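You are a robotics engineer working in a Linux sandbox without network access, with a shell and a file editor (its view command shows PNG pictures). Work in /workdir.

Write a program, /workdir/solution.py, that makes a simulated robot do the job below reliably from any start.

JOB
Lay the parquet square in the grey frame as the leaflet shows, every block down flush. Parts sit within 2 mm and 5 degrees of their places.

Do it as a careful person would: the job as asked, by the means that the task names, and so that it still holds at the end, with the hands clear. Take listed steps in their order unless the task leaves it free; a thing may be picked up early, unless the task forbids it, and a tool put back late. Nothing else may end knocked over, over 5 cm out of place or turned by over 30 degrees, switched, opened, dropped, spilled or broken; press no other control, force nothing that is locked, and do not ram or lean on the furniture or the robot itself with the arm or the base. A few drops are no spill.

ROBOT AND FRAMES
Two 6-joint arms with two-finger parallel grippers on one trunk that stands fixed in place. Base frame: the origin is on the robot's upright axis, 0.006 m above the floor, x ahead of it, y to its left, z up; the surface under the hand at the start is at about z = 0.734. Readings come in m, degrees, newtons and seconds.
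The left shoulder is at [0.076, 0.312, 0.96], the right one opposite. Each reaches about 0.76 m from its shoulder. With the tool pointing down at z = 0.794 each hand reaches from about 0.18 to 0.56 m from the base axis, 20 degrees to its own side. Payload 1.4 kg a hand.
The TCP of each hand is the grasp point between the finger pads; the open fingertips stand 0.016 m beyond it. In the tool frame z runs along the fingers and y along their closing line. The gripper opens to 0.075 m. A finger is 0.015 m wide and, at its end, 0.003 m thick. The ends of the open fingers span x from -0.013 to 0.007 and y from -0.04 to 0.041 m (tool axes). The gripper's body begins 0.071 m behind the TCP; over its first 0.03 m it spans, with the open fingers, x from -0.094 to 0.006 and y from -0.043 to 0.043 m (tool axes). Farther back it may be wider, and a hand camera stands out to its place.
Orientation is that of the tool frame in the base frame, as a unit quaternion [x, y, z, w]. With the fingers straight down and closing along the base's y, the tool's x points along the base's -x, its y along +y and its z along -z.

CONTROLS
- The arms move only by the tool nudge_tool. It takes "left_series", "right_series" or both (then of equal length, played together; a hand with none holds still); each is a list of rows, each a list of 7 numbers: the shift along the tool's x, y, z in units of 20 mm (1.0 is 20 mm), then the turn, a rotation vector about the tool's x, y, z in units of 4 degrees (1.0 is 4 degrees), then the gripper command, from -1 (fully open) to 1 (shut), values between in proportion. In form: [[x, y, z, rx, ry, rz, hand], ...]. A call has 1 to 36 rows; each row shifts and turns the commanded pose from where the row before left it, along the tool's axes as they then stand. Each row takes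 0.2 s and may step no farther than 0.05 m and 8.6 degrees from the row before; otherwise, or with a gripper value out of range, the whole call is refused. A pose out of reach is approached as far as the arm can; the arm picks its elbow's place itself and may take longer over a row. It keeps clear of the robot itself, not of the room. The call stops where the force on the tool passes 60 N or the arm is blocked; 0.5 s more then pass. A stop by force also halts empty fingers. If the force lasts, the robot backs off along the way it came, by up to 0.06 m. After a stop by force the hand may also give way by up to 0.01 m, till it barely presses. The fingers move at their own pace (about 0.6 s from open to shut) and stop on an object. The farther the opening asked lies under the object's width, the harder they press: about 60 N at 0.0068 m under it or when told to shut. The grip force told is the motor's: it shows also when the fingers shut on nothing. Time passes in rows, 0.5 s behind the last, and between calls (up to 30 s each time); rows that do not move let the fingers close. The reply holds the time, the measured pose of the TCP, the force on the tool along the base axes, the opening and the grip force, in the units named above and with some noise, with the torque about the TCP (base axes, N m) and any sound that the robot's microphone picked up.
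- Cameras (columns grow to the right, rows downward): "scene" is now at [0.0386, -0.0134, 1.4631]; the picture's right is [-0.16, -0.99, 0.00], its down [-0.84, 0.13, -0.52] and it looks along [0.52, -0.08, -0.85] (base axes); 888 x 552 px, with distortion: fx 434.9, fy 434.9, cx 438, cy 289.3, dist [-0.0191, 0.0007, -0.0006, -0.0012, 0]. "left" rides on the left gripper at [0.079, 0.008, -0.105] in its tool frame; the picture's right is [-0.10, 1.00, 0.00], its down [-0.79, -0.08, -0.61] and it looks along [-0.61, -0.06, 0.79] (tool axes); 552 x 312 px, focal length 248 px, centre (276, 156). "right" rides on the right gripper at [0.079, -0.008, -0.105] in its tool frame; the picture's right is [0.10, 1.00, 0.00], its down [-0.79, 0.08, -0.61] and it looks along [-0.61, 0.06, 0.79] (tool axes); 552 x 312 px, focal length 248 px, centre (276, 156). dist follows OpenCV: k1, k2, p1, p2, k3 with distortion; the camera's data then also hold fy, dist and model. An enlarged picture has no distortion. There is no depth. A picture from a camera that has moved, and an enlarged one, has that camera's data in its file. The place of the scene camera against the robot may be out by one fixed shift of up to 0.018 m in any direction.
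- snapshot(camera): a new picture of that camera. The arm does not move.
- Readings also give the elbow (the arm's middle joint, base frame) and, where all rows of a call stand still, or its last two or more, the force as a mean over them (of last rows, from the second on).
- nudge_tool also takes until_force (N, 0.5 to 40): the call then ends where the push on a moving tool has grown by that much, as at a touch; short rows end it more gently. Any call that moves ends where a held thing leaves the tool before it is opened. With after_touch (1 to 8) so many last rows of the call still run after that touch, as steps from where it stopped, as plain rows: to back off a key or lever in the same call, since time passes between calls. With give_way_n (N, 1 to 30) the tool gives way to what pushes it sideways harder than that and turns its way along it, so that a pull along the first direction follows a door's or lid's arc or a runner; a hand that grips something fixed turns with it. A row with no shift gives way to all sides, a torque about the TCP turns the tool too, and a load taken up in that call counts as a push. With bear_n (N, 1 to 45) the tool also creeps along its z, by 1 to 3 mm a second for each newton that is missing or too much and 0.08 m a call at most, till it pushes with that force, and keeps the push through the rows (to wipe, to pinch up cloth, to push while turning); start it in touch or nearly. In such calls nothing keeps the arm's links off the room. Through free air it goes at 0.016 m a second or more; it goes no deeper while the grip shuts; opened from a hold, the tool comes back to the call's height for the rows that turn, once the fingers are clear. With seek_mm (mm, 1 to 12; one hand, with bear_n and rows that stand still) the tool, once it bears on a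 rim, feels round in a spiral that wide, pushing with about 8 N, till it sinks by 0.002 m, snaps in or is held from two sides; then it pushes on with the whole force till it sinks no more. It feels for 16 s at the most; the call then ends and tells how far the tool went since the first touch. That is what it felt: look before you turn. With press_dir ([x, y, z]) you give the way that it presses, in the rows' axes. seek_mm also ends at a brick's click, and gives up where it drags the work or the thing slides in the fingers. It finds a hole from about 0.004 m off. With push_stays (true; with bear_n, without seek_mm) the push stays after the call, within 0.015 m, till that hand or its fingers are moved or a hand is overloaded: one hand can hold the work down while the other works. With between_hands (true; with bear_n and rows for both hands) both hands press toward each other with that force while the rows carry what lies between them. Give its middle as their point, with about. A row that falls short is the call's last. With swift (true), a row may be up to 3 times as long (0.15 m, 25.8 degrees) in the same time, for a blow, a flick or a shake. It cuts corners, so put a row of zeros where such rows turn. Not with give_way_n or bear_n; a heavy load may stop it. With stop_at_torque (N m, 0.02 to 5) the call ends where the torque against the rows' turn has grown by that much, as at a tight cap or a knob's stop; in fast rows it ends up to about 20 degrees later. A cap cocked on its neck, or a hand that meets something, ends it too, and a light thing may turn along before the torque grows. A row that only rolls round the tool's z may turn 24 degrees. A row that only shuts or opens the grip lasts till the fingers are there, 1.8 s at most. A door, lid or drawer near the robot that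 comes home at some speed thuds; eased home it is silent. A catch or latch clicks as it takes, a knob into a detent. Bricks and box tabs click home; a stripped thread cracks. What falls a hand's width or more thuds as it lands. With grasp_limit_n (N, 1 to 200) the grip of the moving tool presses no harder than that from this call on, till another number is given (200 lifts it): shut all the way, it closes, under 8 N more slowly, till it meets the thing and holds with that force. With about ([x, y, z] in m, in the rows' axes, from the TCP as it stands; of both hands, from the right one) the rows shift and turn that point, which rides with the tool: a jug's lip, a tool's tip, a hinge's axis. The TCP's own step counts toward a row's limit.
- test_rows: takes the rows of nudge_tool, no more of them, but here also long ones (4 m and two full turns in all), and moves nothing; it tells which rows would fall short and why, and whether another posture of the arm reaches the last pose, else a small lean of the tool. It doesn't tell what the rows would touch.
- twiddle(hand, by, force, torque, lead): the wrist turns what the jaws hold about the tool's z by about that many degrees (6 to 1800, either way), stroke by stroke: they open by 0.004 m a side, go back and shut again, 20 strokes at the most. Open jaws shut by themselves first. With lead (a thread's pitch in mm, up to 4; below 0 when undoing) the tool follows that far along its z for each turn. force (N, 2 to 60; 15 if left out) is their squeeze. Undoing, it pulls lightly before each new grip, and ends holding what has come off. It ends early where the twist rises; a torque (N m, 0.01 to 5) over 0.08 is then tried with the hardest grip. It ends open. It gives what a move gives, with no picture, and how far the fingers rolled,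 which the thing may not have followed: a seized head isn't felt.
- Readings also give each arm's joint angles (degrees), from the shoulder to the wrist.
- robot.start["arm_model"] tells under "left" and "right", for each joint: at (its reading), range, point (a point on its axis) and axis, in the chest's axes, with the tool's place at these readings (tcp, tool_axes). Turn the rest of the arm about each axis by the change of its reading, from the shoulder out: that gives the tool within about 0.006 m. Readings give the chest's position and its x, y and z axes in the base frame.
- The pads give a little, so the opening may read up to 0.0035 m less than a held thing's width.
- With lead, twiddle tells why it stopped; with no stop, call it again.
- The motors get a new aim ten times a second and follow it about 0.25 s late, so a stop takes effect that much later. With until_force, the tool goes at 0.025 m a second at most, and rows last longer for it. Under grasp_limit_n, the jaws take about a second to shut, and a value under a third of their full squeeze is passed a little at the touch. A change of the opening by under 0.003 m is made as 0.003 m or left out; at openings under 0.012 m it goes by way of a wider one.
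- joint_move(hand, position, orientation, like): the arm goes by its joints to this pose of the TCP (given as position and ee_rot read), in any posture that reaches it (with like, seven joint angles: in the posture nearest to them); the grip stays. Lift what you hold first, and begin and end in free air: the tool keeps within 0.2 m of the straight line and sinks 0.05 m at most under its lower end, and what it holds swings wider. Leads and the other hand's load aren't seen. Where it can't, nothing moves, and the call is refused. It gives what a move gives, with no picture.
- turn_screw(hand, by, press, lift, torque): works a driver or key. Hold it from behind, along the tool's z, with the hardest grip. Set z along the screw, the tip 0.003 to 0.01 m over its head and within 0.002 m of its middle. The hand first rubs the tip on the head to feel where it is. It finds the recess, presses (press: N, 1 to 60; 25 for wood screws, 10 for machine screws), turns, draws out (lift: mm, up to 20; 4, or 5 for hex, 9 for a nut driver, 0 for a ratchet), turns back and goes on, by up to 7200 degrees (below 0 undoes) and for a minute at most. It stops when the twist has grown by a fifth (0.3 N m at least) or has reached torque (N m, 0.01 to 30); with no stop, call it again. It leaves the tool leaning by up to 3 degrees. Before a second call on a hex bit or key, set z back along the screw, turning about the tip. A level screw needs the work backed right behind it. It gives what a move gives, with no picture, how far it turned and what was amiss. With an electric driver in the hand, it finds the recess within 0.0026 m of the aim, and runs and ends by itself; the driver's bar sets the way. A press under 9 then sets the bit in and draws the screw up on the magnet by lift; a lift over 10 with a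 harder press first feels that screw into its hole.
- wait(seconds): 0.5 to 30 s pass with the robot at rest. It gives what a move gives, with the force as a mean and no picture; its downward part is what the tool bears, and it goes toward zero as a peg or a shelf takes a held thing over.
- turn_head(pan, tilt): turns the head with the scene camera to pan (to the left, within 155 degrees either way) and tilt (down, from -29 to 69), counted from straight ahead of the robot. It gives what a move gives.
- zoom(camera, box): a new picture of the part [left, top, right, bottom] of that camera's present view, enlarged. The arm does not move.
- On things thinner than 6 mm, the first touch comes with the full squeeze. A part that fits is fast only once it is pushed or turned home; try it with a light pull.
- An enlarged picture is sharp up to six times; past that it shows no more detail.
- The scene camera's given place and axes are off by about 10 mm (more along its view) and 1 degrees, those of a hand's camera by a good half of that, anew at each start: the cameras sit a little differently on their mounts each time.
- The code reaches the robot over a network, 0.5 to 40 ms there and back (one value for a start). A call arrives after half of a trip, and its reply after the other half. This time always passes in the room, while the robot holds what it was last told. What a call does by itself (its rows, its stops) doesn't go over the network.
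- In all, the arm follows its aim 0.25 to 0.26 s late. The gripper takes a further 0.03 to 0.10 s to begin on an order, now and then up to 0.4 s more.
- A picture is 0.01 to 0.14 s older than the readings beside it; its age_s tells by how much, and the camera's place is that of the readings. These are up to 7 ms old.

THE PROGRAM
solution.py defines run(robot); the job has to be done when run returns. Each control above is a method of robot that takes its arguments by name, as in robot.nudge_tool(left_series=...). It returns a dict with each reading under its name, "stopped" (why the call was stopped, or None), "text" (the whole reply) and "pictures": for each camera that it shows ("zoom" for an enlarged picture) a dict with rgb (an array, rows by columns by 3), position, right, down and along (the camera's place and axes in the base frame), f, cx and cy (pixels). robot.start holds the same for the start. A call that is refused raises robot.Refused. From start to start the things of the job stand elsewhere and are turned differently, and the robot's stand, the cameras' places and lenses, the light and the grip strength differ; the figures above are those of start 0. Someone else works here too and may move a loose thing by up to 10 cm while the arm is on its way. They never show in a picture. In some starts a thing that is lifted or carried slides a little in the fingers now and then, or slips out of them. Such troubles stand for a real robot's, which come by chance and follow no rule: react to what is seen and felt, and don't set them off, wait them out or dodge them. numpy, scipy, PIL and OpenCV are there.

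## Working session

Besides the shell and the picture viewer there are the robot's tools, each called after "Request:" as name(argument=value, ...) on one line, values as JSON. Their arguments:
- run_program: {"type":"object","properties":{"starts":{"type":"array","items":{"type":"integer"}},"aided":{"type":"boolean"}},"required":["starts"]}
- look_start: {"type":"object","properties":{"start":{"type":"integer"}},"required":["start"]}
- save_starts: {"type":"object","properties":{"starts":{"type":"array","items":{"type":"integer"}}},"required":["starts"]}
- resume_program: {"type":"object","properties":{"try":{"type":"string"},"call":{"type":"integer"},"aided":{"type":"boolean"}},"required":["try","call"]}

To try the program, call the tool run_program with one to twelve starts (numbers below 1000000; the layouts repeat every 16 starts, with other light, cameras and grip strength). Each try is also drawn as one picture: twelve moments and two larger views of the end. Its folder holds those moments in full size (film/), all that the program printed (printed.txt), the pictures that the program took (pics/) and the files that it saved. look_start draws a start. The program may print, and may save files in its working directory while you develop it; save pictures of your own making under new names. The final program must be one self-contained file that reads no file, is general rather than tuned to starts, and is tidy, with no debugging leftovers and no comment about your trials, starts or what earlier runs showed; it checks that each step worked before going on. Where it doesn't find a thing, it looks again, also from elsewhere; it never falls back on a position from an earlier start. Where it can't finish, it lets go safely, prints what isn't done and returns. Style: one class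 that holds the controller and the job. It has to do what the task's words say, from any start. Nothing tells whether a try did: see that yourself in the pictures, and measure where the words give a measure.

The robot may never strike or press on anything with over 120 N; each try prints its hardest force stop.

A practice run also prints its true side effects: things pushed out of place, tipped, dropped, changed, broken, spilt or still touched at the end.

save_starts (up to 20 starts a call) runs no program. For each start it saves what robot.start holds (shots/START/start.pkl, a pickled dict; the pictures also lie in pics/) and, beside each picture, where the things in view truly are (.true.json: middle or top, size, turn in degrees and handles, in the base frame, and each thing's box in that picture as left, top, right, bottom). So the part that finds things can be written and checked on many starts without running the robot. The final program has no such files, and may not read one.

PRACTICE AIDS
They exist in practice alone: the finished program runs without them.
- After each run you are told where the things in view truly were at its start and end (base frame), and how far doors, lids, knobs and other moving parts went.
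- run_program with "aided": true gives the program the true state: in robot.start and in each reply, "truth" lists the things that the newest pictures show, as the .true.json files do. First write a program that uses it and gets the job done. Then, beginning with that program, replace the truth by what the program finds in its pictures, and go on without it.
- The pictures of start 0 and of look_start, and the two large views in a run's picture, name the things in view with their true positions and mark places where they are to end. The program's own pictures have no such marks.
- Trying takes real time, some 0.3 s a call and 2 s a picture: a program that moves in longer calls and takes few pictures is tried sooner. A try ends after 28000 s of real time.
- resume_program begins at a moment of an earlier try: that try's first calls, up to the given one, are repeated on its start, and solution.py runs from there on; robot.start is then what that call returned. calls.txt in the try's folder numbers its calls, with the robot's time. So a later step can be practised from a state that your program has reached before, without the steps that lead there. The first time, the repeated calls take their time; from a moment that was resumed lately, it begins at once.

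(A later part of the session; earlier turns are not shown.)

```bash
cd /workdir && cat dev/find.py dev/arm.py
```

```text
from vis import *

CELL = 0.002
SYMMETRY = {"oak": 1, "walnut": 2, "maple": 2, "cherry": 4}


def plan_edges(views, area, z, blur):
    """Maps of the edges that the views show on a level plane, for eight directions, indexed by y and x."""
    xs, ys = (low + (np.arange(2 * int((high - low) / CELL)) - 0.5) * CELL / 2 for low, high in zip(*area))
    points = np.stack(np.meshgrid(xs, ys, [z]), axis=-1)[:, :, 0]
    maps = np.zeros((8, len(ys) // 2, len(xs) // 2), np.float32)
    for view in views:
        rows, columns = np.nonzero(lookup(view.hidden, project(view, points[::8, ::8])) == 0)
        if len(rows) < 20:
            continue
        top, left = 4 * max(rows.min() - 1, 0), 4 * max(columns.min() - 1, 0)
        pixels = project(view, points[2 * top:8 * rows.max() + 8, 2 * left:8 * columns.max() + 8])
        part = edge_maps(Record(image=resample(view.image, pixels), hidden=lookup(view.hidden, pixels), maps={}), blur)
        window = maps[:, top:top + part.shape[1], left:left + part.shape[2]]
        np.maximum(window, part, out=window)
    return maps


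def outline_maps(views, area, z, depth, blur):
    """For sixteen outward directions, the signs of the side of an upright body whose top lies at height z."""
    top, foot = (plan_edges(views, area, height, blur) for height in (z, z - depth))
    rows, columns = np.indices(top.shape[1:])
    eye = (views[0].pose[:2, 3] - area[0]) / CELL
    maps = []
    for k, angle in enumerate(np.arange(16) * np.pi / 8):
        facing = (eye[0] - columns) * np.cos(angle) + (eye[1] - rows) * np.sin(angle) > 0
        maps.append(np.where(facing, 0.4 * top[k % 8] + 0.6 * foot[k % 8], top[k % 8]))
    return np.array(maps)


def proposals(maps, area, z, outlines, symmetry, count):
    """The level poses at which the outlines best match the maps."""
    reach = max(norm(outline).max() for outline in outlines)
    pad = int(reach / CELL) + 2
    height, width = maps.shape[1:]
    padded = np.pad(maps, ((0, 0), (pad, pad), (pad, pad)))
    best, best_yaw = np.zeros((2, height, width), np.float32)
    for yaw in np.linspace(0, 2 * np.pi / symmetry, int(np.pi * reach / CELL / symmetry) + 1, endpoint=False):
        score = 0
        for outline in outlines:
            corners = outline @ flat_pose(0, 0, 0, yaw)[:2, :2].T
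            for first, last, normal in zip(corners, np.roll(corners, -1, axis=0), outward(corners)):
                layer = padded[int(np.rint(np.arctan2(normal[1], normal[0]) * 8 / np.pi)) % 16]
                shares = np.linspace(0.2, 0.8, int(np.clip(norm(last - first) / 0.012, 2, 5)))
                cells = np.rint((first + shares[:, None] * (last - first)) / CELL).astype(int) + pad
                score = score + np.sqrt(sum(layer[y:y + height, x:x + width] for x, y in cells))
        best_yaw[score > best] = yaw
        best = np.maximum(best, score)
    rows, columns = np.nonzero((best == cv2.dilate(best, np.ones((11, 11), np.uint8))) & (best > 0))
    return [flat_pose(*(area[0] + CELL * np.array([columns[k], rows[k]])), z, best_yaw[rows[k], columns[k]])
            for k in np.argsort(-best[rows, columns])[:count]]


def face_colours(views, body, others, grow):
    """Log colours on a body's top face, or around it where the outline is grown."""
    outline = body.shape.outline
    ring = np.concatenate([np.linspace(a + grow * n, b + grow * n, 16)[4:-4] for a, b, n in zip(outline, np.roll(outline, -1, axis=0), outward(outline))])
    points = carry(body.pose, np.c_[ring, np.zeros(len(ring))])
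    view = min(views, key=lambda view: norm(project(view, body.pose[:3, 3]) / view.hidden.shape[::-1] - 0.5))
    return np.log(resample(cv2.blur(view.image, (3, 3)), project(view, points)[:, None])[:, 0] + 8)[in_sight(view, points, others)]


def find_leaflet(view, frame):
    best = None
    for across, turn in itertools.product((-0.08, 0, 0.08), (-6, 6)):
        foot = frame.pose @ flat_pose(0.21, across, -PLATE, turn * DEG)
        guess = Record(shape=LEAFLET, pose=foot @ LEAFLET_LEAN)
        found = fit([(view, [guess], [])], foot, spread_of(28, 0.5, 0.1, 5))
        if best is None or found.support > best.support:
            best = Record(shape=LEAFLET, pose=found.motion @ guess.pose, support=found.support)
    return best


def find_frame(views):
    area = np.array([(0.2, -0.55), (0.8, 0.55)])
    outlines = [rectangle(half, half) for half in (FRAME_OUTER, FRAME_INNER)]
    finds = []
    for z in (0.76, 0.73, 0.79):
        for guess in proposals(outline_maps(views, area, z, 0, 8), area, z - RAIL, outlines, 4, 2):
            guess = flat_pose(*guess[:3, 3], wrap(yaw_of(guess), np.pi / 2))
            finds.append(locate(views, Record(shape=FRAME, pose=guess), [], spread_of(8, 12, 1, 1.5)))
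    return max(finds, key=lambda found: found.support, default=None)


def likeness(views, kind, found, others):
    """How much a fitted body looks like a block of that kind; above 0.5 it is one."""
    top, around = (face_colours(views, found, others, grow) for grow in (-0.005, 0.018))
    if found.support < 0.6 or min(len(top), len(around)) < 8:
        return 0.0
    sides = [(found.contrast * found.borne)[(found.edge % 4 == k) & (found.edge < 8)] for k in range(4)]
    sides = [side.mean() for side in sides if len(side)]
    colour = np.median(top, axis=0)
    red, green, blue = colour - np.median(around, axis=0)
    tint = {"oak": red - blue + 0.15, "walnut": -green - 0.08, "maple": green + 0.15, "cherry": red - green - 0.12}[kind]
    if len(sides) < 3 or tint < 0 or colour[0] - colour[2] < 0.08:
        return 0.0
    return found.support + min(*sides, 0.3) * 2 - 3 * np.abs(top - colour).mean() - 0.3


def symmetries(kind):
    return [flat_pose(0, 0, 0, 2 * np.pi * k / SYMMETRY[kind]) for k in range(SYMMETRY[kind])]


def hull(points):
    return cv2.convexHull(points[:, :2].astype(np.float32))[:, 0].astype(float)


def footprint(body):
    """The outline of a body as seen from above."""
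    return hull(carry(body.pose, body.shape.corners))


def apart(first, second):
    """The gap between two convex outlines, below 0 where they overlap."""
    return max(np.einsum("ijk,jk->ij", b[:, None] - a, outward(a)).min(axis=0).max() for a, b in ((first, second), (second, first)))
from find import *

# What is unknown about an arm, with its expected size: for each joint an offset, a scale error, a sag under load, an error
# that holds only near the present posture, and backlash; then the misplacement of the arm's base and of its tool.
UNKNOWNS = np.array([np.full(6, 2.5 * DEG), np.full(6, 0.01), np.array([0, 0.2, 0.3, 1, 1, 0]) * DEG,
                     np.array([0.1, 0.1, 0.12, 0.15, 0.15, 0.15]) * DEG, np.array([0.2, 0.05, 0.05, 0.15, 0.15, 0.2]) * DEG,
                     spread_of(15, 20, 0.3, 1.2), spread_of(2, 2, 1, 1)])
LOCAL, BACKLASH = 3, 4
MID_JOINTS = np.array([0, 30, 90, 50, 0, 0]) * DEG
GRIP_DEPTH = 9 * MM
MID_BENCH = pose((0.4, 0, 0.75))
SLACK = np.array([0.4, 0.85, 0.45, 0.45, 0.5, 0.4]) * DEG


def joint_errors(errors, joints):
    wrist = 1.5 * np.sin(joints[1:4].sum())
    elbow = 4.8 * np.sin(joints[1:3].sum() - 0.24) + wrist
    loads = np.array([0, 7.8 * np.sin(joints[1]) + elbow - 8, elbow - 4, wrist, 0.45 * np.sin(joints[4]), 0])
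    return errors[0] + errors[1] * (joints - MID_JOINTS) + errors[2] * loads + errors[LOCAL]


def end_errors(errors):
    return MID_BENCH @ pose(errors[5, :3], errors[5, 3:]) @ inverse(MID_BENCH), pose(errors[6, :3], errors[6, 3:])


def true_tool(hand, errors, joints):
    base, tool = end_errors(errors)
    return base @ arm_frames(hand, joints + joint_errors(errors, joints))[-1] @ tool


def joints_for(arm, tool):
    """The joint readings at which the tool truly is at this pose, or None if the arm can't get there."""
    bent = arm_joints(arm.hand, arm.from_map @ tool @ arm.from_tool)
    if bent is None:
        return None
    joints = bent - joint_errors(arm.errors, bent - joint_errors(arm.errors, bent))
    return joints if np.all((joints > JOINT_LOW) & (joints < JOINT_HIGH)) else None


def strain(arm, tool):
    """How awkward a pose is for the arm: 0 when easy, 1 or more near its limits, infinite past them."""
    joints = joints_for(arm, tool)
    if joints is None:
        return np.inf
    both = np.array([joints, joints + arm.errors[0]])
    spare = (np.minimum(both - JOINT_LOW, JOINT_HIGH - both).min(axis=0) / DEG - (3, 3, 22, 3, 3, 3)) / (10, 10, 25, 10, 10, 10)
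    return np.sum(np.clip(1 - spare, 0, 1) ** 2) * 1.5 if spare.min() > 0 else np.inf


def difference(first, second):
    return np.r_[first[:3, 3] - second[:3, 3], turn_of(first @ inverse(second))]


def line(arm, start, end, pace):
    """The joints along a straight way of the tool."""
    step = difference(end, start)
    count = int(max(norm(step[:3]), 0.2 * norm(step[3:])) / pace) + 1
    return [joints_for(arm, between(start, end, (k + 1) / count)) for k in range(count)]


def rows_between(first, last, gap):
    """The rows of nudge_tool that lead from one commanded pose to another."""
    step = difference(last, first)
    count = int(max(norm(step[:3]) / 0.045, norm(step[3:]) / (8 * DEG))) + 1
    steps = [inverse(between(first, last, k / count)) @ between(first, last, (k + 1) / count) for k in range(count)]
    return [np.r_[step[:3, 3] / 0.02, turn_of(step) / (4 * DEG), 1 - 2 * gap / FULL_GAP].tolist() for step in steps]


def error_effects(arm, joints):
    """How each of the arm's unknowns, at its expected size, shifts and turns the tool."""
    trials = [arm.errors] + [arm.errors + 1e-3 * UNKNOWNS * one.reshape(UNKNOWNS.shape) for one in np.eye(UNKNOWNS.size)]
    tools = [true_tool(arm.hand, errors, joints + errors[BACKLASH] * arm.way) for errors in trials]
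    return np.array([difference(tool, tools[0]) for tool in tools[1:]]).T / 1e-3


def forget(arm, joints):
    """Fades the local errors by how far the arm has gone since they were seen."""
    keep = np.ones(UNKNOWNS.shape)
    keep[LOCAL] = 0.9 * np.exp(-norm(joints - arm.looked_from) / (40 * DEG))
    arm.errors, arm.looked_from = arm.errors * keep, joints
    arm.doubt = arm.doubt * np.outer(keep, keep) + np.diag(1 - keep.ravel() ** 2)


def grid(xs, ys, zs, radius):
    return np.c_[box(xs, ys, zs), np.full(len(xs) * len(ys) * len(zs), radius * MM)]


# Balls that cover the gripper, as x, y, z and radius: one finger; the palm, the camera and the wrist.
FINGER_BALLS = np.concatenate([grid(np.linspace(back, 7, count), (0, thick), (z,), 0) for back, count, thick, z in
                               ((-4, 4, 3, 16), (-9, 5, 4, 11), (-13, 6, 5, 6), (-18, 6, 6, 0), (-29, 7, 8, -11), (-50, 7, 17, -34))])
BODY_BALLS = np.r_[grid(range(-85, 1, 17), (-36, -12, 12, 36), (-80,), 22), grid((70, 90), (-20, 0, 20), (-108, -130), 24),
                   grid((-44,), (0,), (-120, -170, -220), 60)]


def gripper_balls(tool, gap):
    fingers = [(FINGER_BALLS + (0, gap / 2, 0, 0)) * (1, side, 1, 1) for side in (-1, 1)]
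    balls = np.concatenate(fingers + [BODY_BALLS])
    return np.c_[carry(tool, balls[:, :3]), balls[:, 3]]


def block_balls(block):
    points = np.linspace(*block.shape.edges[4:8].transpose(1, 0, 2), 8).reshape(-1, 3)
    return np.c_[carry(block.pose, points), np.full(len(points), CHAMFER)]


def clearance(balls, bodies):
    gaps = [np.inf]
    for body in bodies:
        local = carry(inverse(body.pose), balls[:, :3])
        gaps += [((local @ hull[:, :3].T - hull[:, 3]).max(axis=1) - balls[:, 3]).min() for hull in body.shape.hulls]
    return min(gaps)


def lowest(balls):
    return (balls[:, 2] - balls[:, 3]).min()


def fingertips(heading, pitch, roll=0.0):
    """The tool's pose with its lowest fingertip corner at the origin, pointing down and, by the pitch, along the heading."""
    return (pose((0, 0, 5.5 * MM * abs(np.sin(pitch))), (0, 0, heading)) @ pose(turn=(roll, 0, 0))
            @ pose(turn=(0, np.pi - pitch, 0)) @ pose((-1.5 * MM, 0, -16 * MM)))


SLANTS = [fingertips(*np.multiply(angles, DEG)) for angles in itertools.product(range(-150, 151, 25), (0, 18, 33), (0, -20, 20, -38, 38, -52, 52))]


def grasps_of(shape, rolls=(0,)):
    """The ways to pinch a block across its width, each with the tool's pose in the block's frame.

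    A rolled pinch reaches farther; the block turns square to the fingers as they shut.
    """
    reach = min(shape.outline[3, 0] - 0.016, 0.054)
    return [Record(heading=heading, pitch=pitch, tool=pose((along, 0, -GRIP_DEPTH)) @ fingertips(heading, pitch, roll),
                   cost=(along / 0.04) ** 2 + (pitch / (30 * DEG)) ** 2 + abs(roll) / (6 * DEG))
            for along in (np.linspace(-reach, reach, 2 * int(reach / 0.016) + 1) if reach > 0.016 else (0,))
            for heading in (0, np.pi) for pitch in np.array([0, 12, 23, 33, -12, -23, -33]) * DEG for roll in rolls]


def pinched(hold):
    """How a block comes to sit in the tool's frame when the fingers shut on it: square to them and in their middle."""
    axis = np.cross(hold[:3, 1], (0, np.sign(hold[1, 1]), 0))
    hold = pose((0, 0, 0.012), unit(axis) * np.arcsin(norm(axis))) @ shifted(hold, (0, 0, -0.012))
    return shifted(hold, (0, -hold[1, 3], 0))


def width_of(block):
    return 2 * block.shape.outline[0, 1]


def placed(block, where):
    return Record(shape=block.shape, pose=where)


def offsets(block, goal):
    """How far the corners of a block's top are from where a pose would have them, in that pose's axes."""
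    return carry(inverse(goal) @ block.pose, block.shape.corners[:4]) - block.shape.corners[:4]


def is_home(block):
    miss = offsets(block, block.goal)
    return norm(miss.mean(axis=0)[:2]) < 2 * MM and miss[:, 2].max() < 2 * MM and abs(yaw_of(inverse(block.goal) @ block.pose)) < 4.5 * DEG


def swept(block, goal):
    """The outline of the area that a block covers on its way to a pose."""
    return hull(np.r_[footprint(block), footprint(placed(block, goal))])


def overlap(block, body):
    core = block.shape.corners.mean(axis=0)
    points = np.concatenate([np.linspace(core, corner - 4 * MM * np.sign(corner - core), 8) for corner in block.shape.corners])
    return clearance(np.c_[carry(block.pose, points), np.zeros(len(points))], [body]) < -MM


def ranked(plans):
    return sorted((plan for plan in plans if plan.cost < np.inf), key=lambda plan: plan.cost)


def varied(plans):
    """The easiest few of ranked plans that differ in more than where along the block they grip."""
    kinds = {}
    for plan in plans:
        kinds.setdefault((plan.arm.hand, plan.grasp.heading, plan.grasp.pitch), plan)
    return list(kinds.values())[:14]
```

```bash
cd /workdir && sed -n 1,370p dev/job.py
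```

```text
from arm import *

# Where the blocks of one side lie in the frame, in the leaflet's order; the other sides follow by quarter turns.
PATTERN = {"oak": (0, 2.5), "walnut": (-0.25, 1.75), "maple": (0.5, 1), "cherry": (0, 0)}
COUNTS = {"oak": 4, "walnut": 4, "maple": 4, "cherry": 1}
# The directions in which a block butts against the ring around it.
BUTTS = {"oak": (0, 1, 0), "walnut": (-1, 1, 0), "maple": (1, 1, 0), "cherry": (0, 0, 0)}
DESCENT = 24 * MM
BEARING = 8 * MM
RUN_UP = np.array([0.8, 0.5, 0.5, 1.5, 1.5, 2]) * DEG
WORK_AREA = box((-330, 380), (-560, 720), (0,))
PARKED = np.array([95, 5, 100, 75, 0, 0]) * DEG
DETOURS = sorted(itertools.product((0, -0.05, 0.05, -0.11, 0.11), repeat=2), key=lambda pair: abs(pair[0]) + abs(pair[1]))
MOST_STEPS = 90


class Parquet:
    """Controls the two arms and lays the parquet square."""

    def __init__(self, robot):
        self.robot = robot
        self.reading = robot.start
        self.arms = [self.new_arm(hand) for hand in SIDE]
        self.scene_fix = np.eye(4)
        self.overview = self.frame = self.leaflet = self.shoulders = self.bench = self.ground = None
        self.blocks = []
        self.random = np.random.default_rng(0)

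    # Moving the arms.

    def new_arm(self, hand):
        joints = self.read_joints(hand)
        return Record(hand=hand, plan=joints, aim=joints, way=np.zeros(6), gap=FULL_GAP, parked=False,
                      errors=0 * UNKNOWNS, doubt=np.eye(UNKNOWNS.size), looked_from=joints, from_map=np.eye(4),
                      from_tool=np.eye(4), camera=None, block=None, hold=None)

    def read_tool(self, hand):
        tool = pose(self.reading[hand + "_position"])
        tool[:3, :3] = Rotation.from_quat(self.reading[hand + "_ee_rot"]).as_matrix()
        return tool

    def read_joints(self, hand):
        joints = arm_joints(hand, self.read_tool(hand))
        if joints is None:
            return (np.delete(self.reading[hand + "_joint angles"], 2) - (0, 0, 0, 0, 90, 0)) * DEG
        return joints

    def read_gap(self, arm):
        return self.reading[arm.hand + "_finger_gap"]

    def joints(self, arm):
        return self.read_joints(arm.hand) + arm.errors[BACKLASH] * arm.way

    def tool(self, arm):
        return true_tool(arm.hand, arm.errors, self.joints(arm))

    def drive(self, arm, path):
        """Takes the joints along a path, aiming each ahead by its slack, which is what friction holds it back."""
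        if any(joints is None for joints in path):
            return False
        rows = []
        for joints in path:
            last = arm_frames(arm.hand, arm.aim)[-1]
            arm.way = np.where(np.abs(joints - arm.plan) > 0.02 * DEG, np.sign(joints - arm.plan), arm.way)
            arm.plan, arm.aim = joints, joints + arm.way * SLACK
            rows += rows_between(last, arm_frames(arm.hand, arm.aim)[-1], arm.gap)
        for first in range(0, len(rows), 36):
            self.reading = self.robot.nudge_tool(**{arm.hand + "_series": rows[first:first + 36]})
            if self.lost_block(arm) or self.reading["stopped"] or "out of reach" in self.reading["text"]:
                arm.plan = arm.aim = self.read_joints(arm.hand)
                return False
        return True

    def lost_block(self, arm):
        if arm.block and self.read_gap(arm) < THICK / 2:
            arm.block.pose, arm.block.doubted = self.tool(arm) @ arm.hold, True
            arm.block = None
            return True
        return False

    def planned_tool(self, arm):
        return true_tool(arm.hand, arm.errors, arm.plan)

    def glide(self, arm, tools, pace=6 * MM):
        """Moves the tool along straight lines through these poses."""
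        starts = [self.planned_tool(arm)] + tools
        return self.drive(arm, [joints for start, tool in zip(starts, tools) for joints in line(arm, start, tool, pace)])

    def descend(self, arm, tool, lead=None, deeper=0):
        """Comes straight down to a pose. Each joint gets a run-up, so that friction stops it alike every time.

        What it misses by in free air is made up for the next time. Going deeper, the hand may touch something.
        """
        top, end = (joints_for(arm, shifted(tool, UP * height)) for height in (DESCENT, 0))
        if top is None or end is None:
            return False
        back = top - np.where(end < top - 0.12 * DEG, -1, 1) * RUN_UP
        path = (lead or [(arm.plan + top) / 2, top]) + [back, back, (back + top) / 2, *np.linspace(top, end, 7)]
        if deeper:
            return self.drive(arm, path + line(arm, tool, shifted(tool, -UP * deeper), 4 * MM))
        if not self.drive(arm, path):
            return False
        miss = (self.joints(arm) - arm.plan) * (1 if lead else 0.7)
        arm.plan, arm.aim = arm.plan + miss, arm.aim + miss
        return True

    def balls(self, arm, tool):
        balls = gripper_balls(tool, max(arm.gap, self.read_gap(arm)))
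        return np.r_[balls, block_balls(placed(arm.block, tool @ arm.hold))] if arm.block else balls

    def walls(self, arm):
        """The tall things that the hand has to keep away from."""
        return [self.leaflet] + moved([SHOULDERS], inverse(arm.from_map))

    def swing(self, arm, first, last):
        """The joints on a way between two postures that starts and ends gently."""
        travel = norm(true_tool(arm.hand, arm.errors, last)[:3, 3] - true_tool(arm.hand, arm.errors, first)[:3, 3])
        count = int(max(np.abs(last - first).max() / (4.5 * DEG), travel / 0.022)) + 1
        return [first + (last - first) * np.sin(k / count * np.pi / 2) ** 2 for k in range(1, count + 1)]

    def route(self, arm, stops):
        """A path through these poses that keeps their height, and how clear of the walls it stays."""
        ends = [joints_for(arm, stop) for stop in stops]
        if any(joints is None for joints in ends):
            return None, -np.inf
        path, room = [], np.inf
        heights = [lowest(self.balls(arm, stop)) for stop in stops]
        for k in range(len(stops) - 1):
            steps = self.swing(arm, ends[k], ends[k + 1])
            for joints, height in zip(steps, np.linspace(heights[k], heights[k + 1], len(steps) + 1)[1:]):
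                tool = true_tool(arm.hand, arm.errors, joints)
                tool = shifted(tool, UP * (height - lowest(self.balls(arm, tool))))
                level = joints_for(arm, tool)
                path.append(joints if level is None else level)
                room = min(room, clearance(self.balls(arm, tool), self.walls(arm)))
        return path, room

    def raised(self, arm, tool, height):
        """The pose lifted till all of the hand is that high, or as nearly as the arm can."""
        lift = max(height - lowest(self.balls(arm, tool)), 0)
        lifted = (shifted(tool, UP * lift * share) for share in (1, 0.8, 0.6, 0.4, 0.2))
        return next((high for high in lifted if joints_for(arm, high) is not None), tool)

    def carry_height(self):
        tops = [carry(block.pose, block.shape.corners)[:, 2].max() for block in self.lying()]
        return max(tops + [self.frame.pose[2, 3] + THICK]) + 0.018

    def crossing(self, arm, tool, high):
        """A path over everything on the bench, round the walls and down to a pose; empty if there is none."""
        start = self.planned_tool(arm)
        first, last = (self.raised(arm, end, self.carry_height() + (0.08 if high else 0)) for end in (start, tool))
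        best, best_room = None, -np.inf
        for out, back in DETOURS:
            stops = [first] + [shifted(end, (by, 0, 0)) for end, by in ((first, out), (last, back)) if by] + [last]
            path, room = self.route(arm, stops)
            if room > best_room + 2 * MM:
                best, best_room = path, room
            if room > 0.02:
                break
        if best_room < 0:
            return []
        return [joints for joints in line(arm, start, first, 0.01) + best + line(arm, last, tool, 0.012) if joints is not None]

    def travel(self, arm, tool):
        if not self.park(*(other for other in self.arms if other is not arm)):
            return False
        path = self.crossing(arm, shifted(tool, UP * DESCENT), arm.parked)
        if path:
            arm.parked = False
        return bool(path) and self.descend(arm, tool, path)

    def park(self, *arms):
        """Swings the arms out to their sides, where the scene camera sees past them."""
        for arm in arms * 2:
            if not arm.parked:
                joints = PARKED * (SIDE[arm.hand], 1, 1, 1, 1, 1)
                path = self.frame and self.crossing(arm, true_tool(arm.hand, arm.errors, joints), True)
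                arm.parked = self.drive(arm, path or self.swing(arm, arm.plan, joints))
        return all(arm.parked for arm in arms)

    def grip(self, arm, gap):
        arm.gap = gap
        return self.drive(arm, [arm.plan] * 2)

    # Seeing.

    def scene_view(self, box):
        view = make_view(self.robot.zoom(camera="scene", box=[int(value) for value in box])["pictures"]["zoom"])
        view.pose = self.scene_fix @ view.pose
        for body in (self.leaflet, self.shoulders):
            if body:
                hide(view, carry(body.pose, body.shape.corners[:4]), 3)
        for arm in self.arms:
            if not arm.parked:
                self.hide_arm(view, arm)
        return view

    def hide_arm(self, view, arm):
        tool, joints = self.tool(arm), self.joints(arm)
        for part in gripper_parts(self.read_gap(arm)) + [HAND_CAMERA]:
            hide(view, carry(tool, part), 0.003 * view.f)
        links = arm_frames(arm.hand, joints + joint_errors(arm.errors, joints))
        points = [carry(inverse(arm.from_map), link[:3, 3]) for link in links[1:5]] + [carry(tool, (-0.044, 0, -0.11))]
        for first, last, radius in zip(points, points[1:], (0.07, 0.085, 0.06, 0.05)):
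            hide(view, np.array([first, last]), radius * view.f / norm((first + last) / 2 - view.pose[:3, 3]))

    def scene_box(self, points):
        pixels = np.clip(project(self.overview, points), 0, self.overview.hidden.shape[::-1])
        return np.r_[pixels.min(axis=0), pixels.max(axis=0)]

    def close_up(self, body, margin):
        """Views of a body from the scene camera: one, or none if it is out of the picture."""
        corners = carry(body.pose, body.shape.corners)
        box = self.scene_box((corners[:, None] + np.c_[rectangle(margin, margin), np.zeros(4)]).reshape(-1, 3))
        return [self.scene_view(box)] if np.all(box[2:] - box[:2] > 20) else []

    def aim_head(self, pan, tilt):
        """Turns the head and finds the frame from there."""
        self.reading = self.robot.turn_head(pan=float(pan), tilt=float(tilt))
        height, width = self.robot.start["pictures"]["scene"]["rgb"].shape[:2]
        self.overview = self.scene_view((0, 0, width, height))
        found = find_frame([self.overview])
        if found:
            views = self.close_up(found, 0.02)
            for search in (True, False):
                found = locate(views, found, [], spread_of(4, 8, 1, 1), search)
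        return found if found and found.support > 0.7 else None

    def find_workplace(self):
        """Finds the frame, levels the scene camera by it, and finds the leaflet and the robot's own shoulder plate."""
        found = self.aim_head(0, 58) or self.aim_head(25, 54) or self.aim_head(-25, 54)
        if found:
            found = self.aim_head(np.arctan(carry(found.pose, WORK_AREA.mean(axis=0))[1]) / DEG, 58)
        if not found:
            return False
        self.frame = Record(shape=FRAME, pose=flat_pose(*found.pose[:3, 3], yaw_of(found.pose)))
        self.bench = self.frame.pose[2, 3] - PLATE
        self.scene_fix = self.frame.pose @ inverse(found.pose)
        self.overview.pose = self.scene_fix @ self.overview.pose
        self.leaflet = find_leaflet(self.overview, self.frame)
        self.shoulders = locate([self.overview], SHOULDERS, [], spread_of(10, 10, 0.1, 1))
        return True

    def lying(self, *left_out):
        left_out += tuple(arm.block for arm in self.arms)
        return [block for block in self.blocks if not any(block is other for other in left_out)]

    def missing(self, kind):
        return COUNTS[kind] - sum(block.kind == kind for block in self.blocks)

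    def discover(self, views, corners, lift):
        """Adds the missing blocks that the views show with their undersides this far above the bench."""
        area = np.array([corners.min(axis=0), corners.max(axis=0)])[:, :2]
        z = self.bench + lift + THICK
        known = [self.frame] + self.lying()
        maps = outline_maps(views, area, z, THICK, 4)
        finds = []
        for kind in filter(self.missing, PATTERN):
            for guess in proposals(maps, area, z, [SHAPES[kind].outline], SYMMETRY[kind], 25):
                found = locate(views, Record(shape=SHAPES[kind], pose=guess), known, spread_of(4, 0.5, 0.1, 3))
                finds.append((likeness(views, kind, found, known), kind, found))
        for score, kind, found in sorted(finds, key=lambda find: -find[0]):
            if score > 0.5 and self.missing(kind) and not any(overlap(found, body) for body in [self.frame] + self.lying()):
                self.add_block(kind, found.pose)

    def add_block(self, kind, where):
        block = Record(kind=kind, shape=SHAPES[kind], pose=where, goal=None, doubted=False, mends=0)
        for slot, turn in itertools.product(self.slots(kind), symmetries(kind)):
            if norm(offsets(placed(block, where @ turn), slot)[:, :2]).max() < 0.012:
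                block.pose, block.goal = where @ turn, slot
        self.blocks.append(block)

    def in_frame(self, where):
        return np.abs((inverse(self.frame.pose) @ where)[:2, 3]).max() < FRAME_INNER

    def level(self, where):
        """The pose of a block that lies flat on the bench or the frame's floor below this one."""
        return flat_pose(*where[:2, 3], self.bench + PLATE * self.in_frame(where) + THICK, yaw_of(where))

    def recheck(self, block, views):
        """Finds a block near where it was taken to be. It counts as lying flat unless the views speak against that."""
        others = [self.frame] + self.lying(block)
        flat = placed(block, self.level(block.pose))
        best, best_score = None, 0.65
        for guess, spread, doubt in ((flat, spread_of(1, 0.1, 0.05, 1), 0), (flat, spread_of(6, 0.1, 0.05, 5), 0.05),
                                     (block, spread_of(4, 5, 5, 3), 0.15)):
            if best_score < 0.9 - doubt:
                found = locate(views, guess, others, spread)
                if found.count > 8 and found.support - doubt > best_score:
                    best, best_score = found, found.support - doubt
        if best:
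            block.pose, block.doubted = best.pose, False
        return bool(best)

    def survey(self):
        """Checks the blocks that are in the frame or in doubt, and searches the bench for those that are missing."""
        self.park(*self.arms)
        views = self.close_up(self.frame, 0.005)
        for block in sorted(self.lying(), key=lambda block: not block.doubted):
            inside = self.in_frame(block.pose)
            if (inside or block.doubted) and not self.recheck(block, views if inside else self.close_up(block, 0.04)):
                self.blocks = self.lying(block)
        if not any(map(self.missing, PATTERN)):
            return
        corners = carry(self.frame.pose, WORK_AREA)
        left, top, right, bottom = self.scene_box(corners)
        views = [self.scene_view((x, y, x + (right - left) * 0.36, y + (bottom - top) * 0.54))
                 for x in left + (right - left) * np.array([0, 0.32, 0.64]) for y in (top, top + (bottom - top) * 0.46)]
        self.discover(views, corners, 0)
        if any(map(self.missing, PATTERN)):
            self.discover(views, carry(self.frame.pose, FRAME.corners), PLATE)

    def find_fingers(self, arm):
        """Finds where the hand's camera sits from how it sees the fingers at three openings."""
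        sights = []
        for gap in (FULL_GAP, 0.049, 0.023):
            self.grip(arm, gap)
            view = make_view(self.robot.zoom(camera=arm.hand, box=[110, 75, 442, 263])["pictures"]["zoom"])
            view.pose = sights[0][0].pose if sights else inverse(self.read_tool(arm.hand)) @ view.pose
            sights.append((view, finger_bodies(self.read_gap(arm)), []))
        found = fit(sights, np.eye(4), spread_of(5, 5, 0.6, 0.6))
        if found.support > 0.6:
            arm.camera = inverse(found.motion) @ view.pose

    def look(self, arm):
        """Takes a view with the hand's camera, and learns from the things in it how the arm's readings err."""
        view = make_view(self.robot.snapshot(camera=arm.hand)["pictures"][arm.hand])
        joints = self.read_joints(arm.hand)
        forget(arm, joints)
        tool, effects = self.tool(arm), error_effects(arm, joints)
        expected = effects @ arm.doubt @ effects.T
        view.pose = tool @ arm.camera
        for part in gripper_parts(self.read_gap(arm)):
            hide(view, carry(tool, part), 4)
        unloaded = view.hidden.copy()
        if arm.block:
            hide(view, carry(tool @ arm.hold, arm.block.shape.corners), 5)
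        spread = np.hypot(1.3 * np.sqrt(np.diag(expected)), spread_of(2, 2, 0.5, 0.5))
        marks = [self.frame] + [block for block in self.lying() if not block.doubted]
        found = fit([(view, marks, [self.leaflet] + [block for block in self.lying() if block.doubted])], pose(tool[:3, 3]), spread)
        view.placed = found.support > 0.55 and found.count > 15
        if view.placed:
            owner = np.searchsorted(np.cumsum([len(mark.shape.edges) for mark in marks]), found.edge, "right")
            for k, block in enumerate(marks[1:], 1):
                block.doubted = np.sum(owner == k) > 7 and found.borne[owner == k].mean() < 0.4
            noise = 4 * found.covariance + np.diag(spread_of(0.15, 0.15, 0.04, 0.04) ** 2)
            gain = arm.doubt @ effects.T @ np.linalg.inv(expected + noise)
            arm.errors = arm.errors + (gain @ difference(inverse(found.motion) @ tool, tool)).reshape(UNKNOWNS.shape) * UNKNOWNS
            arm.doubt = arm.doubt - gain @ effects @ arm.doubt
            arm.from_map, arm.from_tool = map(inverse, end_errors(arm.errors))
        view.pose, view.hidden, view.maps = self.tool(arm) @ arm.camera, unloaded, {}
        return view

    def calibrate(self, arm):
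        """Lets the hand look at the things on the bench from several postures."""
        middle = np.clip(self.frame.pose[1, 3], 0.3 * SIDE[arm.hand] - 0.25, 0.3 * SIDE[arm.hand] + 0.25)
        good = 0
        for x, y, heading, pitch in ((0.33, 0, 0, 0), (0.35, 0.15, -60, -10), (0.35, -0.15, 60, 10), (0.4, 0, 0, -25)) * 2:
            tool = pose((x, middle + y, self.bench + (0.1 if good else 0.18))) @ fingertips(heading * DEG, pitch * DEG)
            if strain(arm, tool) < np.inf and self.travel(arm, tool):
                if arm.camera is None:
                    self.find_fingers(arm)
                good += arm.camera is not None and self.look(arm).placed
            if good == 3:
                break
        return good > 1

    def refresh(self, block, views, spread):
        found = locate(views, block, [self.frame] + self.lying(block), spread)
        block.doubted = found.support < 0.65 or found.count < 6
```

```bash
cd /workdir && sed -n 371,740p dev/job.py
```

```text
        if not block.doubted:
            block.pose = found.pose
        return not block.doubted

    def check_hold(self, arm, spread):
        """Looks how the block sits in the fingers."""
        block = arm.block
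        views = [self.look(arm)]
        block.pose = self.tool(arm) @ arm.hold
        views += self.close_up(block, 0.03)
        if not (self.refresh(block, views, spread) or self.refresh(block, views, spread_of(6, 5, 5, 2))):
            return False
        arm.hold = inverse(self.tool(arm)) @ block.pose
        return True

    # Planning.

    def slots(self, kind):
        return [self.frame.pose @ flat_pose(0, 0, THICK, side * np.pi / 2) @ pose((*np.multiply(PATTERN[kind], PITCH), 0))
                for side in range(COUNTS[kind])]

    def laid(self, *left_out):
        return [block for block in self.lying(*left_out) if block.goal is not None]

    def loose(self):
        return [block for block in self.lying() if block.goal is None]

    def outlines(self, blocks):
        """The outlines of these blocks and of the frame's rails, seen from above."""
        return [footprint(body) for body in [Record(shape=rail, pose=self.frame.pose) for rail in FRAME.rails] + blocks]

    def pose_cost(self, arm, tool):
        """How awkward it is to come down to a pose."""
        cost = strain(arm, tool)
        if cost == np.inf or clearance(gripper_balls(tool, 0.05), self.walls(arm)) < 0.015:
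            return np.inf
        return max(cost, strain(arm, shifted(tool, UP * 0.045)))

    def room(self, tool, gap, bodies):
        balls = gripper_balls(tool, gap)
        near = [body for body in bodies if norm(body.pose[:3, 3] - tool[:3, 3]) < 0.35]
        return min(clearance(balls, near), 3 * (lowest(balls) - self.bench))

    def take(self, arm, block, where, grasp):
        """The plan to have the fingers round a block that lies at this pose, with the best opening for it."""
        tool = where @ grasp.tool
        plan = Record(arm=arm, block=block, pose=where, grasp=grasp, cost=self.pose_cost(arm, tool))
        if plan.cost < np.inf:
            others = [self.frame] + self.lying(block)
            room, plan.gap = max((min(play, self.room(tool, width_of(block) + 2 * play, others)), width_of(block) + 2 * play)
                                 for play in (2 * MM, 4 * MM, 7 * MM))
            plan.cost += 6 * MM / room - 0.85 if room > MM else np.inf
        return plan

    def takes(self, arm, block, where, grasp):
        return [self.take(arm, block, where @ turn, grasp) for turn in symmetries(block.kind)]

    def picks(self, block, where, rolls=(0,)):
        """All the ways to pick up a block that lies at this pose, easiest first."""
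        plans = [plan for arm in self.arms for grasp in grasps_of(block.shape, rolls) for plan in self.takes(arm, block, where, grasp)]
        for plan in plans:
            plan.cost += plan.grasp.cost
        return ranked(plans)

    def lays(self, kind, slot):
        """The ways to put a block into a slot, easiest first; one that is out of reach is set down short of it."""
        block = Record(shape=SHAPES[kind])
        others = [footprint(other) for other in self.laid()]
        shorts = [0] + list(itertools.takewhile(
            lambda short: all(apart(footprint(placed(block, slot @ pose((0, -short - 0.02, 0)))), other) > -2 * MM for other in others),
            np.arange(0.012, 0.13, 0.012)))
        above = slot @ pose(UP * (3 * MM if kind == "oak" else GRIP_DEPTH + 3 * MM))
        plans = []
        for arm, grasp in itertools.product(self.arms, grasps_of(block.shape)):
            cost, short = min((self.pose_cost(arm, slot @ pose((0, -short, 0)) @ grasp.tool) + (short and 2.5 + short * 15), short) for short in shorts)
            if cost < np.inf and self.room(above @ pose((0, -short, 0)) @ grasp.tool, width_of(block) + 0.01, self.laid()) > MM:
                plans.append(Record(arm=arm, grasp=grasp, slot=slot, short=short, cost=1.5 * (cost + grasp.cost)))
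        return ranked(plans)

    def best_pair(self, block, where, lays, least=np.inf):
        """The easiest way to pick up a block from this pose and lay it with the same grasp."""
        best = Record(cost=least, pick=None)
        for lay in itertools.takewhile(lambda lay: lay.cost < best.cost, lays):
            for pick in self.takes(lay.arm, block, where, lay.grasp):
                if pick.cost + lay.cost < best.cost:
                    best = Record(cost=pick.cost + lay.cost, pick=pick, lay=lay)
        return best

    def is_free(self, outline, others, room):
        inside = all(cv2.pointPolygonTest(self.ground, tuple(corner), True) > -0.02 for corner in outline)
        return inside and all(apart(outline, other) > room for other in others)

    def free_spots(self, block, in_frame):
        """Poses at which a block would lie clear of everything else, within the area that the things took up at first."""
        others = self.outlines(self.lying(block) + [self.leaflet] + ([] if in_frame else [self.frame]))
        spots = []
        for x, y, yaw in self.random.uniform((*self.ground.min(axis=0), -np.pi), (*self.ground.max(axis=0), np.pi), (8000, 3)):
            spot = self.level(flat_pose(x, y, 0, yaw))
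            if len(spots) < 400 and self.is_free(footprint(placed(block, spot)), others, 0.01):
                spots.append(spot)
        return spots

    def best_relay(self, block, lays):
        """The easiest way to set a block down where it can be taken for one of these lays, or without any, out of the way."""
        picks = varied(self.picks(block, block.pose, np.linspace(-1, 1, 5) * 0.008 / width_of(block)))
        lays = varied(lays)
        best = Record(cost=np.inf, pick=None)
        for spot in self.free_spots(block, bool(lays)) if picks else []:
            onward = self.best_pair(block, spot, lays, best.cost).cost if lays else 20 * norm(spot[:2, 3] - self.frame.pose[:2, 3] + (0.1, 0))
            for pick in itertools.takewhile(lambda pick: pick.cost + onward < best.cost, picks):
                put = self.take(pick.arm, block, spot, Record(tool=inverse(pinched(inverse(pick.grasp.tool)))))
                if pick.cost + put.cost + onward < best.cost:
                    best = Record(cost=pick.cost + put.cost + onward, pick=pick, put=put)
        return best

    def pokes(self, block, point, way, stroke):
        """The ways to bear on a point of a block with the shut fingertips and move it by a stroke, easiest first."""
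        others = [self.frame] + self.lying(block)
        plans = []
        for arm, slant in itertools.product(self.arms, SLANTS):
            tool = shifted(slant, carry(block.pose, point))
            if strain(arm, tool) < np.inf:
                back = next((back for back in np.arange(30) * MM if clearance(gripper_balls(shifted(tool, -way * back), 0), [block]) > 0), 0.03)
                start, end = shifted(tool, -way * (back + 5 * MM)), shifted(tool, stroke - way * back)
                cost = max(self.pose_cost(arm, start), self.pose_cost(arm, shifted(end, way * BEARING))) + 200 * back + 3 * (1 + tool[2, 2])
                if cost < np.inf:
                    room = min(self.room(between(start, end, share), 0, others) for share in np.linspace(0, 1, 5))
                    plans.append(Record(arm=arm, block=block, start=start, way=way, stroke=stroke,
                                        cost=cost + 6 * MM / room if room > MM else np.inf))
        return ranked(plans)

    def pushes(self, block, axis, distance):
        """The ways to push a block along one of its own axes, easiest first."""
        half = np.array([block.shape.outline[[0, 3], 0].mean(), width_of(block) / 2, 0])
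        way = block.pose[:3, :3] @ axis
        for aside in (0, -0.5, 0.5):
            plans = self.pokes(block, half * (aside * (axis == 0) - axis) - UP * GRIP_DEPTH, way, way * distance)
            if plans:
                return plans
        return []

    def drags(self, block, axis, distance):
        """The ways to draw a block along one of its own axes by bearing on its top, easiest first."""
        spare = block.shape.outline[3, 0] - 0.015
        for along in (0, -0.5, 0.5, -1, 1):
            plans = self.pokes(block, (along * spare, 0, 0), -UP, block.pose[:3, :3] @ axis * distance)
            if plans:
                return plans
        return []

    def best_shove(self, block):
        """The easiest way to slide a block that is too far away or hemmed in to where it can be picked up."""
        others = self.outlines(self.lying(block) + [self.leaflet])
        plans = []
        for axis, distance in itertools.product(np.r_[np.eye(3)[:2], -np.eye(3)[:2]], (0.025, 0.05, 0.09, 0.13)):
            goal = block.pose @ pose(axis * distance)
            if all(apart(swept(block, goal), other) > -MM for other in others) and self.is_free(goal[None, :2, 3], [], 0):
                for pick in self.picks(block, goal)[:1]:
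                    for plan in self.pushes(block, axis, distance)[:1] + self.drags(block, axis, distance)[:1]:
                        plan.cost += pick.cost + 20 * distance
                        plans.append(plan)
        return next(iter(ranked(plans)), None)

    def entry(self, block, target):
        """The pose near a target at which a block goes in best between its neighbours as they lie."""
        others = [other for other in self.outlines(self.laid()) if apart(footprint(placed(block, target)), other) < 6 * MM]
        length = block.shape.outline[0, 0]

        def at(step):
            return target @ flat_pose(step[0] * MM, step[1] * MM, 0, step[2] * MM / length)

        def cost(step):
            gaps = np.array([apart(footprint(placed(block, at(step))), other) for other in others]) / MM
            return np.sum((step - 0.5 * np.array(BUTTS[block.kind])) ** 2) + 4 * np.sum(np.minimum(gaps - 0.3, 0) ** 2)

        return at(optimize.minimize(cost, np.zeros(3), method="Powell", tol=0.01).x)

    # Handling blocks.

    def pick(self, plan):
        arm, block = plan.arm, plan.block
        block.pose, arm.gap = plan.pose, FULL_GAP
        if not self.travel(arm, shifted(block.pose @ plan.grasp.tool, UP * 0.022)):
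            return False
        if not self.refresh(block, [self.look(arm)], spread_of(2, 0.3, 0.1, 1.5)):
            return False
        tool, arm.gap = block.pose @ plan.grasp.tool, plan.gap
        if not self.descend(arm, shifted(tool, UP * MM), deeper=MM) or difference(self.tool(arm), tool)[2] > 4 * MM:
            return False
        if not self.grip(arm, 0) or abs(self.read_gap(arm) + MM - width_of(block)) > 3 * MM:
            block.doubted = True
            self.grip(arm, plan.gap)
            return False
        arm.block, arm.hold, block.goal = block, pinched(inverse(self.tool(arm)) @ block.pose), None
        return True

    def release(self, arm, where, gap):
        """Eases the fingers so that they still guide the block as it settles, then opens them and rises."""
        block, arm.block = arm.block, None
        block.pose, block.doubted = where, True
        self.grip(arm, width_of(block) + MM)
        return self.grip(arm, gap) and self.glide(arm, [shifted(self.planned_tool(arm), UP * 0.02)])

    def hover(self, arm, where, height):
        """Carries the held block to above a pose and looks how it sits in the fingers."""
        return self.travel(arm, shifted(where, UP * height) @ inverse(arm.hold)) and self.check_hold(arm, np.array([3, 0.7, 2, 20, 30, 20]) * MM)

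    def put(self, plan):
        arm = plan.arm
        return (self.hover(arm, plan.pose, DESCENT) and self.descend(arm, shifted(plan.pose, UP * 0.012) @ inverse(arm.hold), deeper=0.012)
                and self.release(arm, plan.pose, plan.gap))

    def lay(self, plan):
        """Lowers the held block between its neighbours as far as the fingers allow, and lets it slide home."""
        arm, block = plan.arm, plan.arm.block
        entry = self.entry(block, plan.slot @ pose((0, -plan.short, 0)))
        rim = self.frame.pose[2, 3] + (RAIL if block.kind == "oak" else THICK)
        if not self.hover(arm, entry, THICK + 8 * MM):
            return False
        for _ in range(4):
            if not (self.descend(arm, shifted(entry, UP * (THICK + 5 * MM)) @ inverse(arm.hold)) and self.check_hold(arm, spread_of(1, 1, 0.7, 0.5))):
                return False
            seated = entry @ inverse(arm.hold)
            height = np.clip(rim + 2.5 * MM - lowest(gripper_balls(seated, width_of(block))), MM, THICK - 4 * MM)
            if not (self.descend(arm, shifted(seated, UP * (THICK - 3 * MM)), deeper=THICK - 3 * MM - height) and self.check_hold(arm, spread_of(1, 2, 2, 0.5))):
                return False
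            if self.frame.pose[2, 3] + offsets(block, entry)[:, 2].max() < rim - 2.5 * MM:
                block.goal, block.mends = plan.slot, 0
                return self.release(arm, entry, width_of(block) + 0.012)
        return False

    def put_away(self, arm):
        """Sets the held block down on the nearest free spot."""
        block = arm.block
        for _ in range(3):
            grasp = Record(tool=inverse(arm.hold))
            plans = [self.take(arm, block, spot, grasp) for spot in self.free_spots(block, False)]
            for plan in plans:
                plan.cost += 10 * norm(difference(plan.pose, self.tool(arm))[:3])
            for plan in ranked(plans)[:1]:
                self.put(plan)
            if not arm.block:
                return
        tool = self.tool(arm)
        room = min(clearance(self.balls(arm, tool), [self.frame] + self.lying()), lowest(self.balls(arm, tool)) - self.bench)
        self.glide(arm, [shifted(tool, -UP * room)])
        if arm.block:
            self.release(arm, self.tool(arm) @ arm.hold, width_of(block) + 0.012)

    def poke(self, plan):
        arm, block = plan.arm, plan.block
        arm.gap = FULL_GAP
        if not (self.travel(arm, shifted(plan.start, UP * 0.022)) and self.look(arm).placed) or block.doubted:
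            return False
        arm.gap, block.doubted = 0, True
        if not self.descend(arm, shifted(plan.start, UP * MM), deeper=MM):
            return False
        block.pose = shifted(block.pose, plan.stroke)
        bearing = plan.way * (5 * MM + BEARING)
        return self.glide(arm, [shifted(plan.start, shift) for shift in (bearing, bearing + plan.stroke, bearing + plan.stroke, plan.stroke)], 5 * MM)

    # The job.

    def mend(self, block):
        """Presses or pushes a laid block home if it needs it; tells whether there was anything to do."""
        miss = offsets(block, block.goal)
        inward = (-miss * BUTTS[block.kind]).max(axis=0)
        placed_well = is_home(block)
        if placed_well and (inward.max() < MM or block.mends > 2):
            return False
        plans = []
        if miss[:, 2].max() < 2 * MM and inward.max() > MM:
            plans = self.pushes(block, np.eye(3)[inward.argmax()] * BUTTS[block.kind], inward.max())
        elif miss[:, 2].max() > 2 * MM and norm(miss[:, :2]).max() < 4 * MM:
            high = block.shape.corners[:4][miss[:, 2] >= miss[:, 2].mean()].mean(axis=0)
            plans = self.pokes(block, 0.4 * high, -UP, -UP * miss[:, 2].mean())
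        block.mends += 1
        if plans and block.mends < 7:
            self.poke(plans[0])
        elif not placed_well:
            block.goal = None
        return True

    def relay(self, block, lays):
        plan = self.best_relay(block, lays)
        if plan.pick:
            if self.pick(plan.pick):
                self.put(plan.put)
            return True
        plan = self.best_shove(block)
        if plan:
            self.poke(plan)
        return bool(plan)

    def fill(self, kind, slots):
        """Works toward filling the slot that is hardest to reach; tells whether it found a way."""
        lays = sorted(filter(None, (self.lays(kind, slot) for slot in slots)), key=lambda lays: -lays[0].cost)
        blocks = [block for block in self.loose() if block.kind == kind]
        if not lays or not blocks:
            return False
        pairs = [[self.best_pair(block, block.pose, ways) for block in blocks] for ways in lays]
        costs = np.array([[min(pair.cost, 40 - k) for pair in row] for k, row in enumerate(pairs)])
        chosen = optimize.linear_sum_assignment(costs[:len(blocks)])[1][0]
        pair = pairs[0][chosen]
        if not pair.pick:
            return any(self.relay(block, lays[0]) for block in blocks[chosen:] + blocks[:chosen])
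        needed = swept(placed(blocks[chosen], pair.lay.slot), pair.lay.slot @ pose((0, -pair.lay.short - 0.015, 0)))
        for other in self.loose():
            if other is not blocks[chosen] and apart(footprint(other), needed) < 0.012:
                return self.relay(other, [])
        if self.pick(pair.pick):
            self.lay(pair.lay)
        return True

    def advance(self):
        """Takes the next step; tells whether there was one."""
        for arm in self.arms:
            if arm.block:
                self.put_away(arm)
        if any(block.doubted for block in self.blocks):
            self.survey()
        for kind in PATTERN:
            if any(self.mend(block) for block in self.laid() if block.kind == kind):
                return True
            slots = [slot for slot in self.slots(kind) if not any(np.allclose(block.goal, slot) for block in self.laid())]
            if slots:
                return self.fill(kind, slots)
        return False

    def work(self):
        self.park(*self.arms)
        if not self.find_workplace():
            return
        self.survey()
        self.ground = hull(np.concatenate([footprint(body) for body in [self.frame] + self.blocks])).astype(np.float32)
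        if not all(self.calibrate(arm) for arm in self.arms):
            return
        idle = 0
        for _ in range(MOST_STEPS):
            idle = 0 if self.advance() else idle + 1
            if idle == (2 if self.unfinished() == {} else 4):
                return
            for block in self.blocks if idle else []:
                block.doubted = True

    def unfinished(self):
        counts = {kind: COUNTS[kind] - sum(block.kind == kind and is_home(block) for block in self.laid()) for kind in PATTERN}
        return {kind: count for kind, count in counts.items() if count}

    def run(self):
        try:
            self.work()
            for arm in self.arms:
                if arm.block:
                    self.put_away(arm)
            self.park(*self.arms)
        except self.robot.Refused as refusal:
            print("The robot refused:", refusal)
        left = ", ".join(f"{count} {kind}" for kind, count in self.unfinished().items())
        print(f"Not done; still to be laid: {left}." if left else "The parquet square is laid.")


def run(robot):
    Parquet(robot).run()
```

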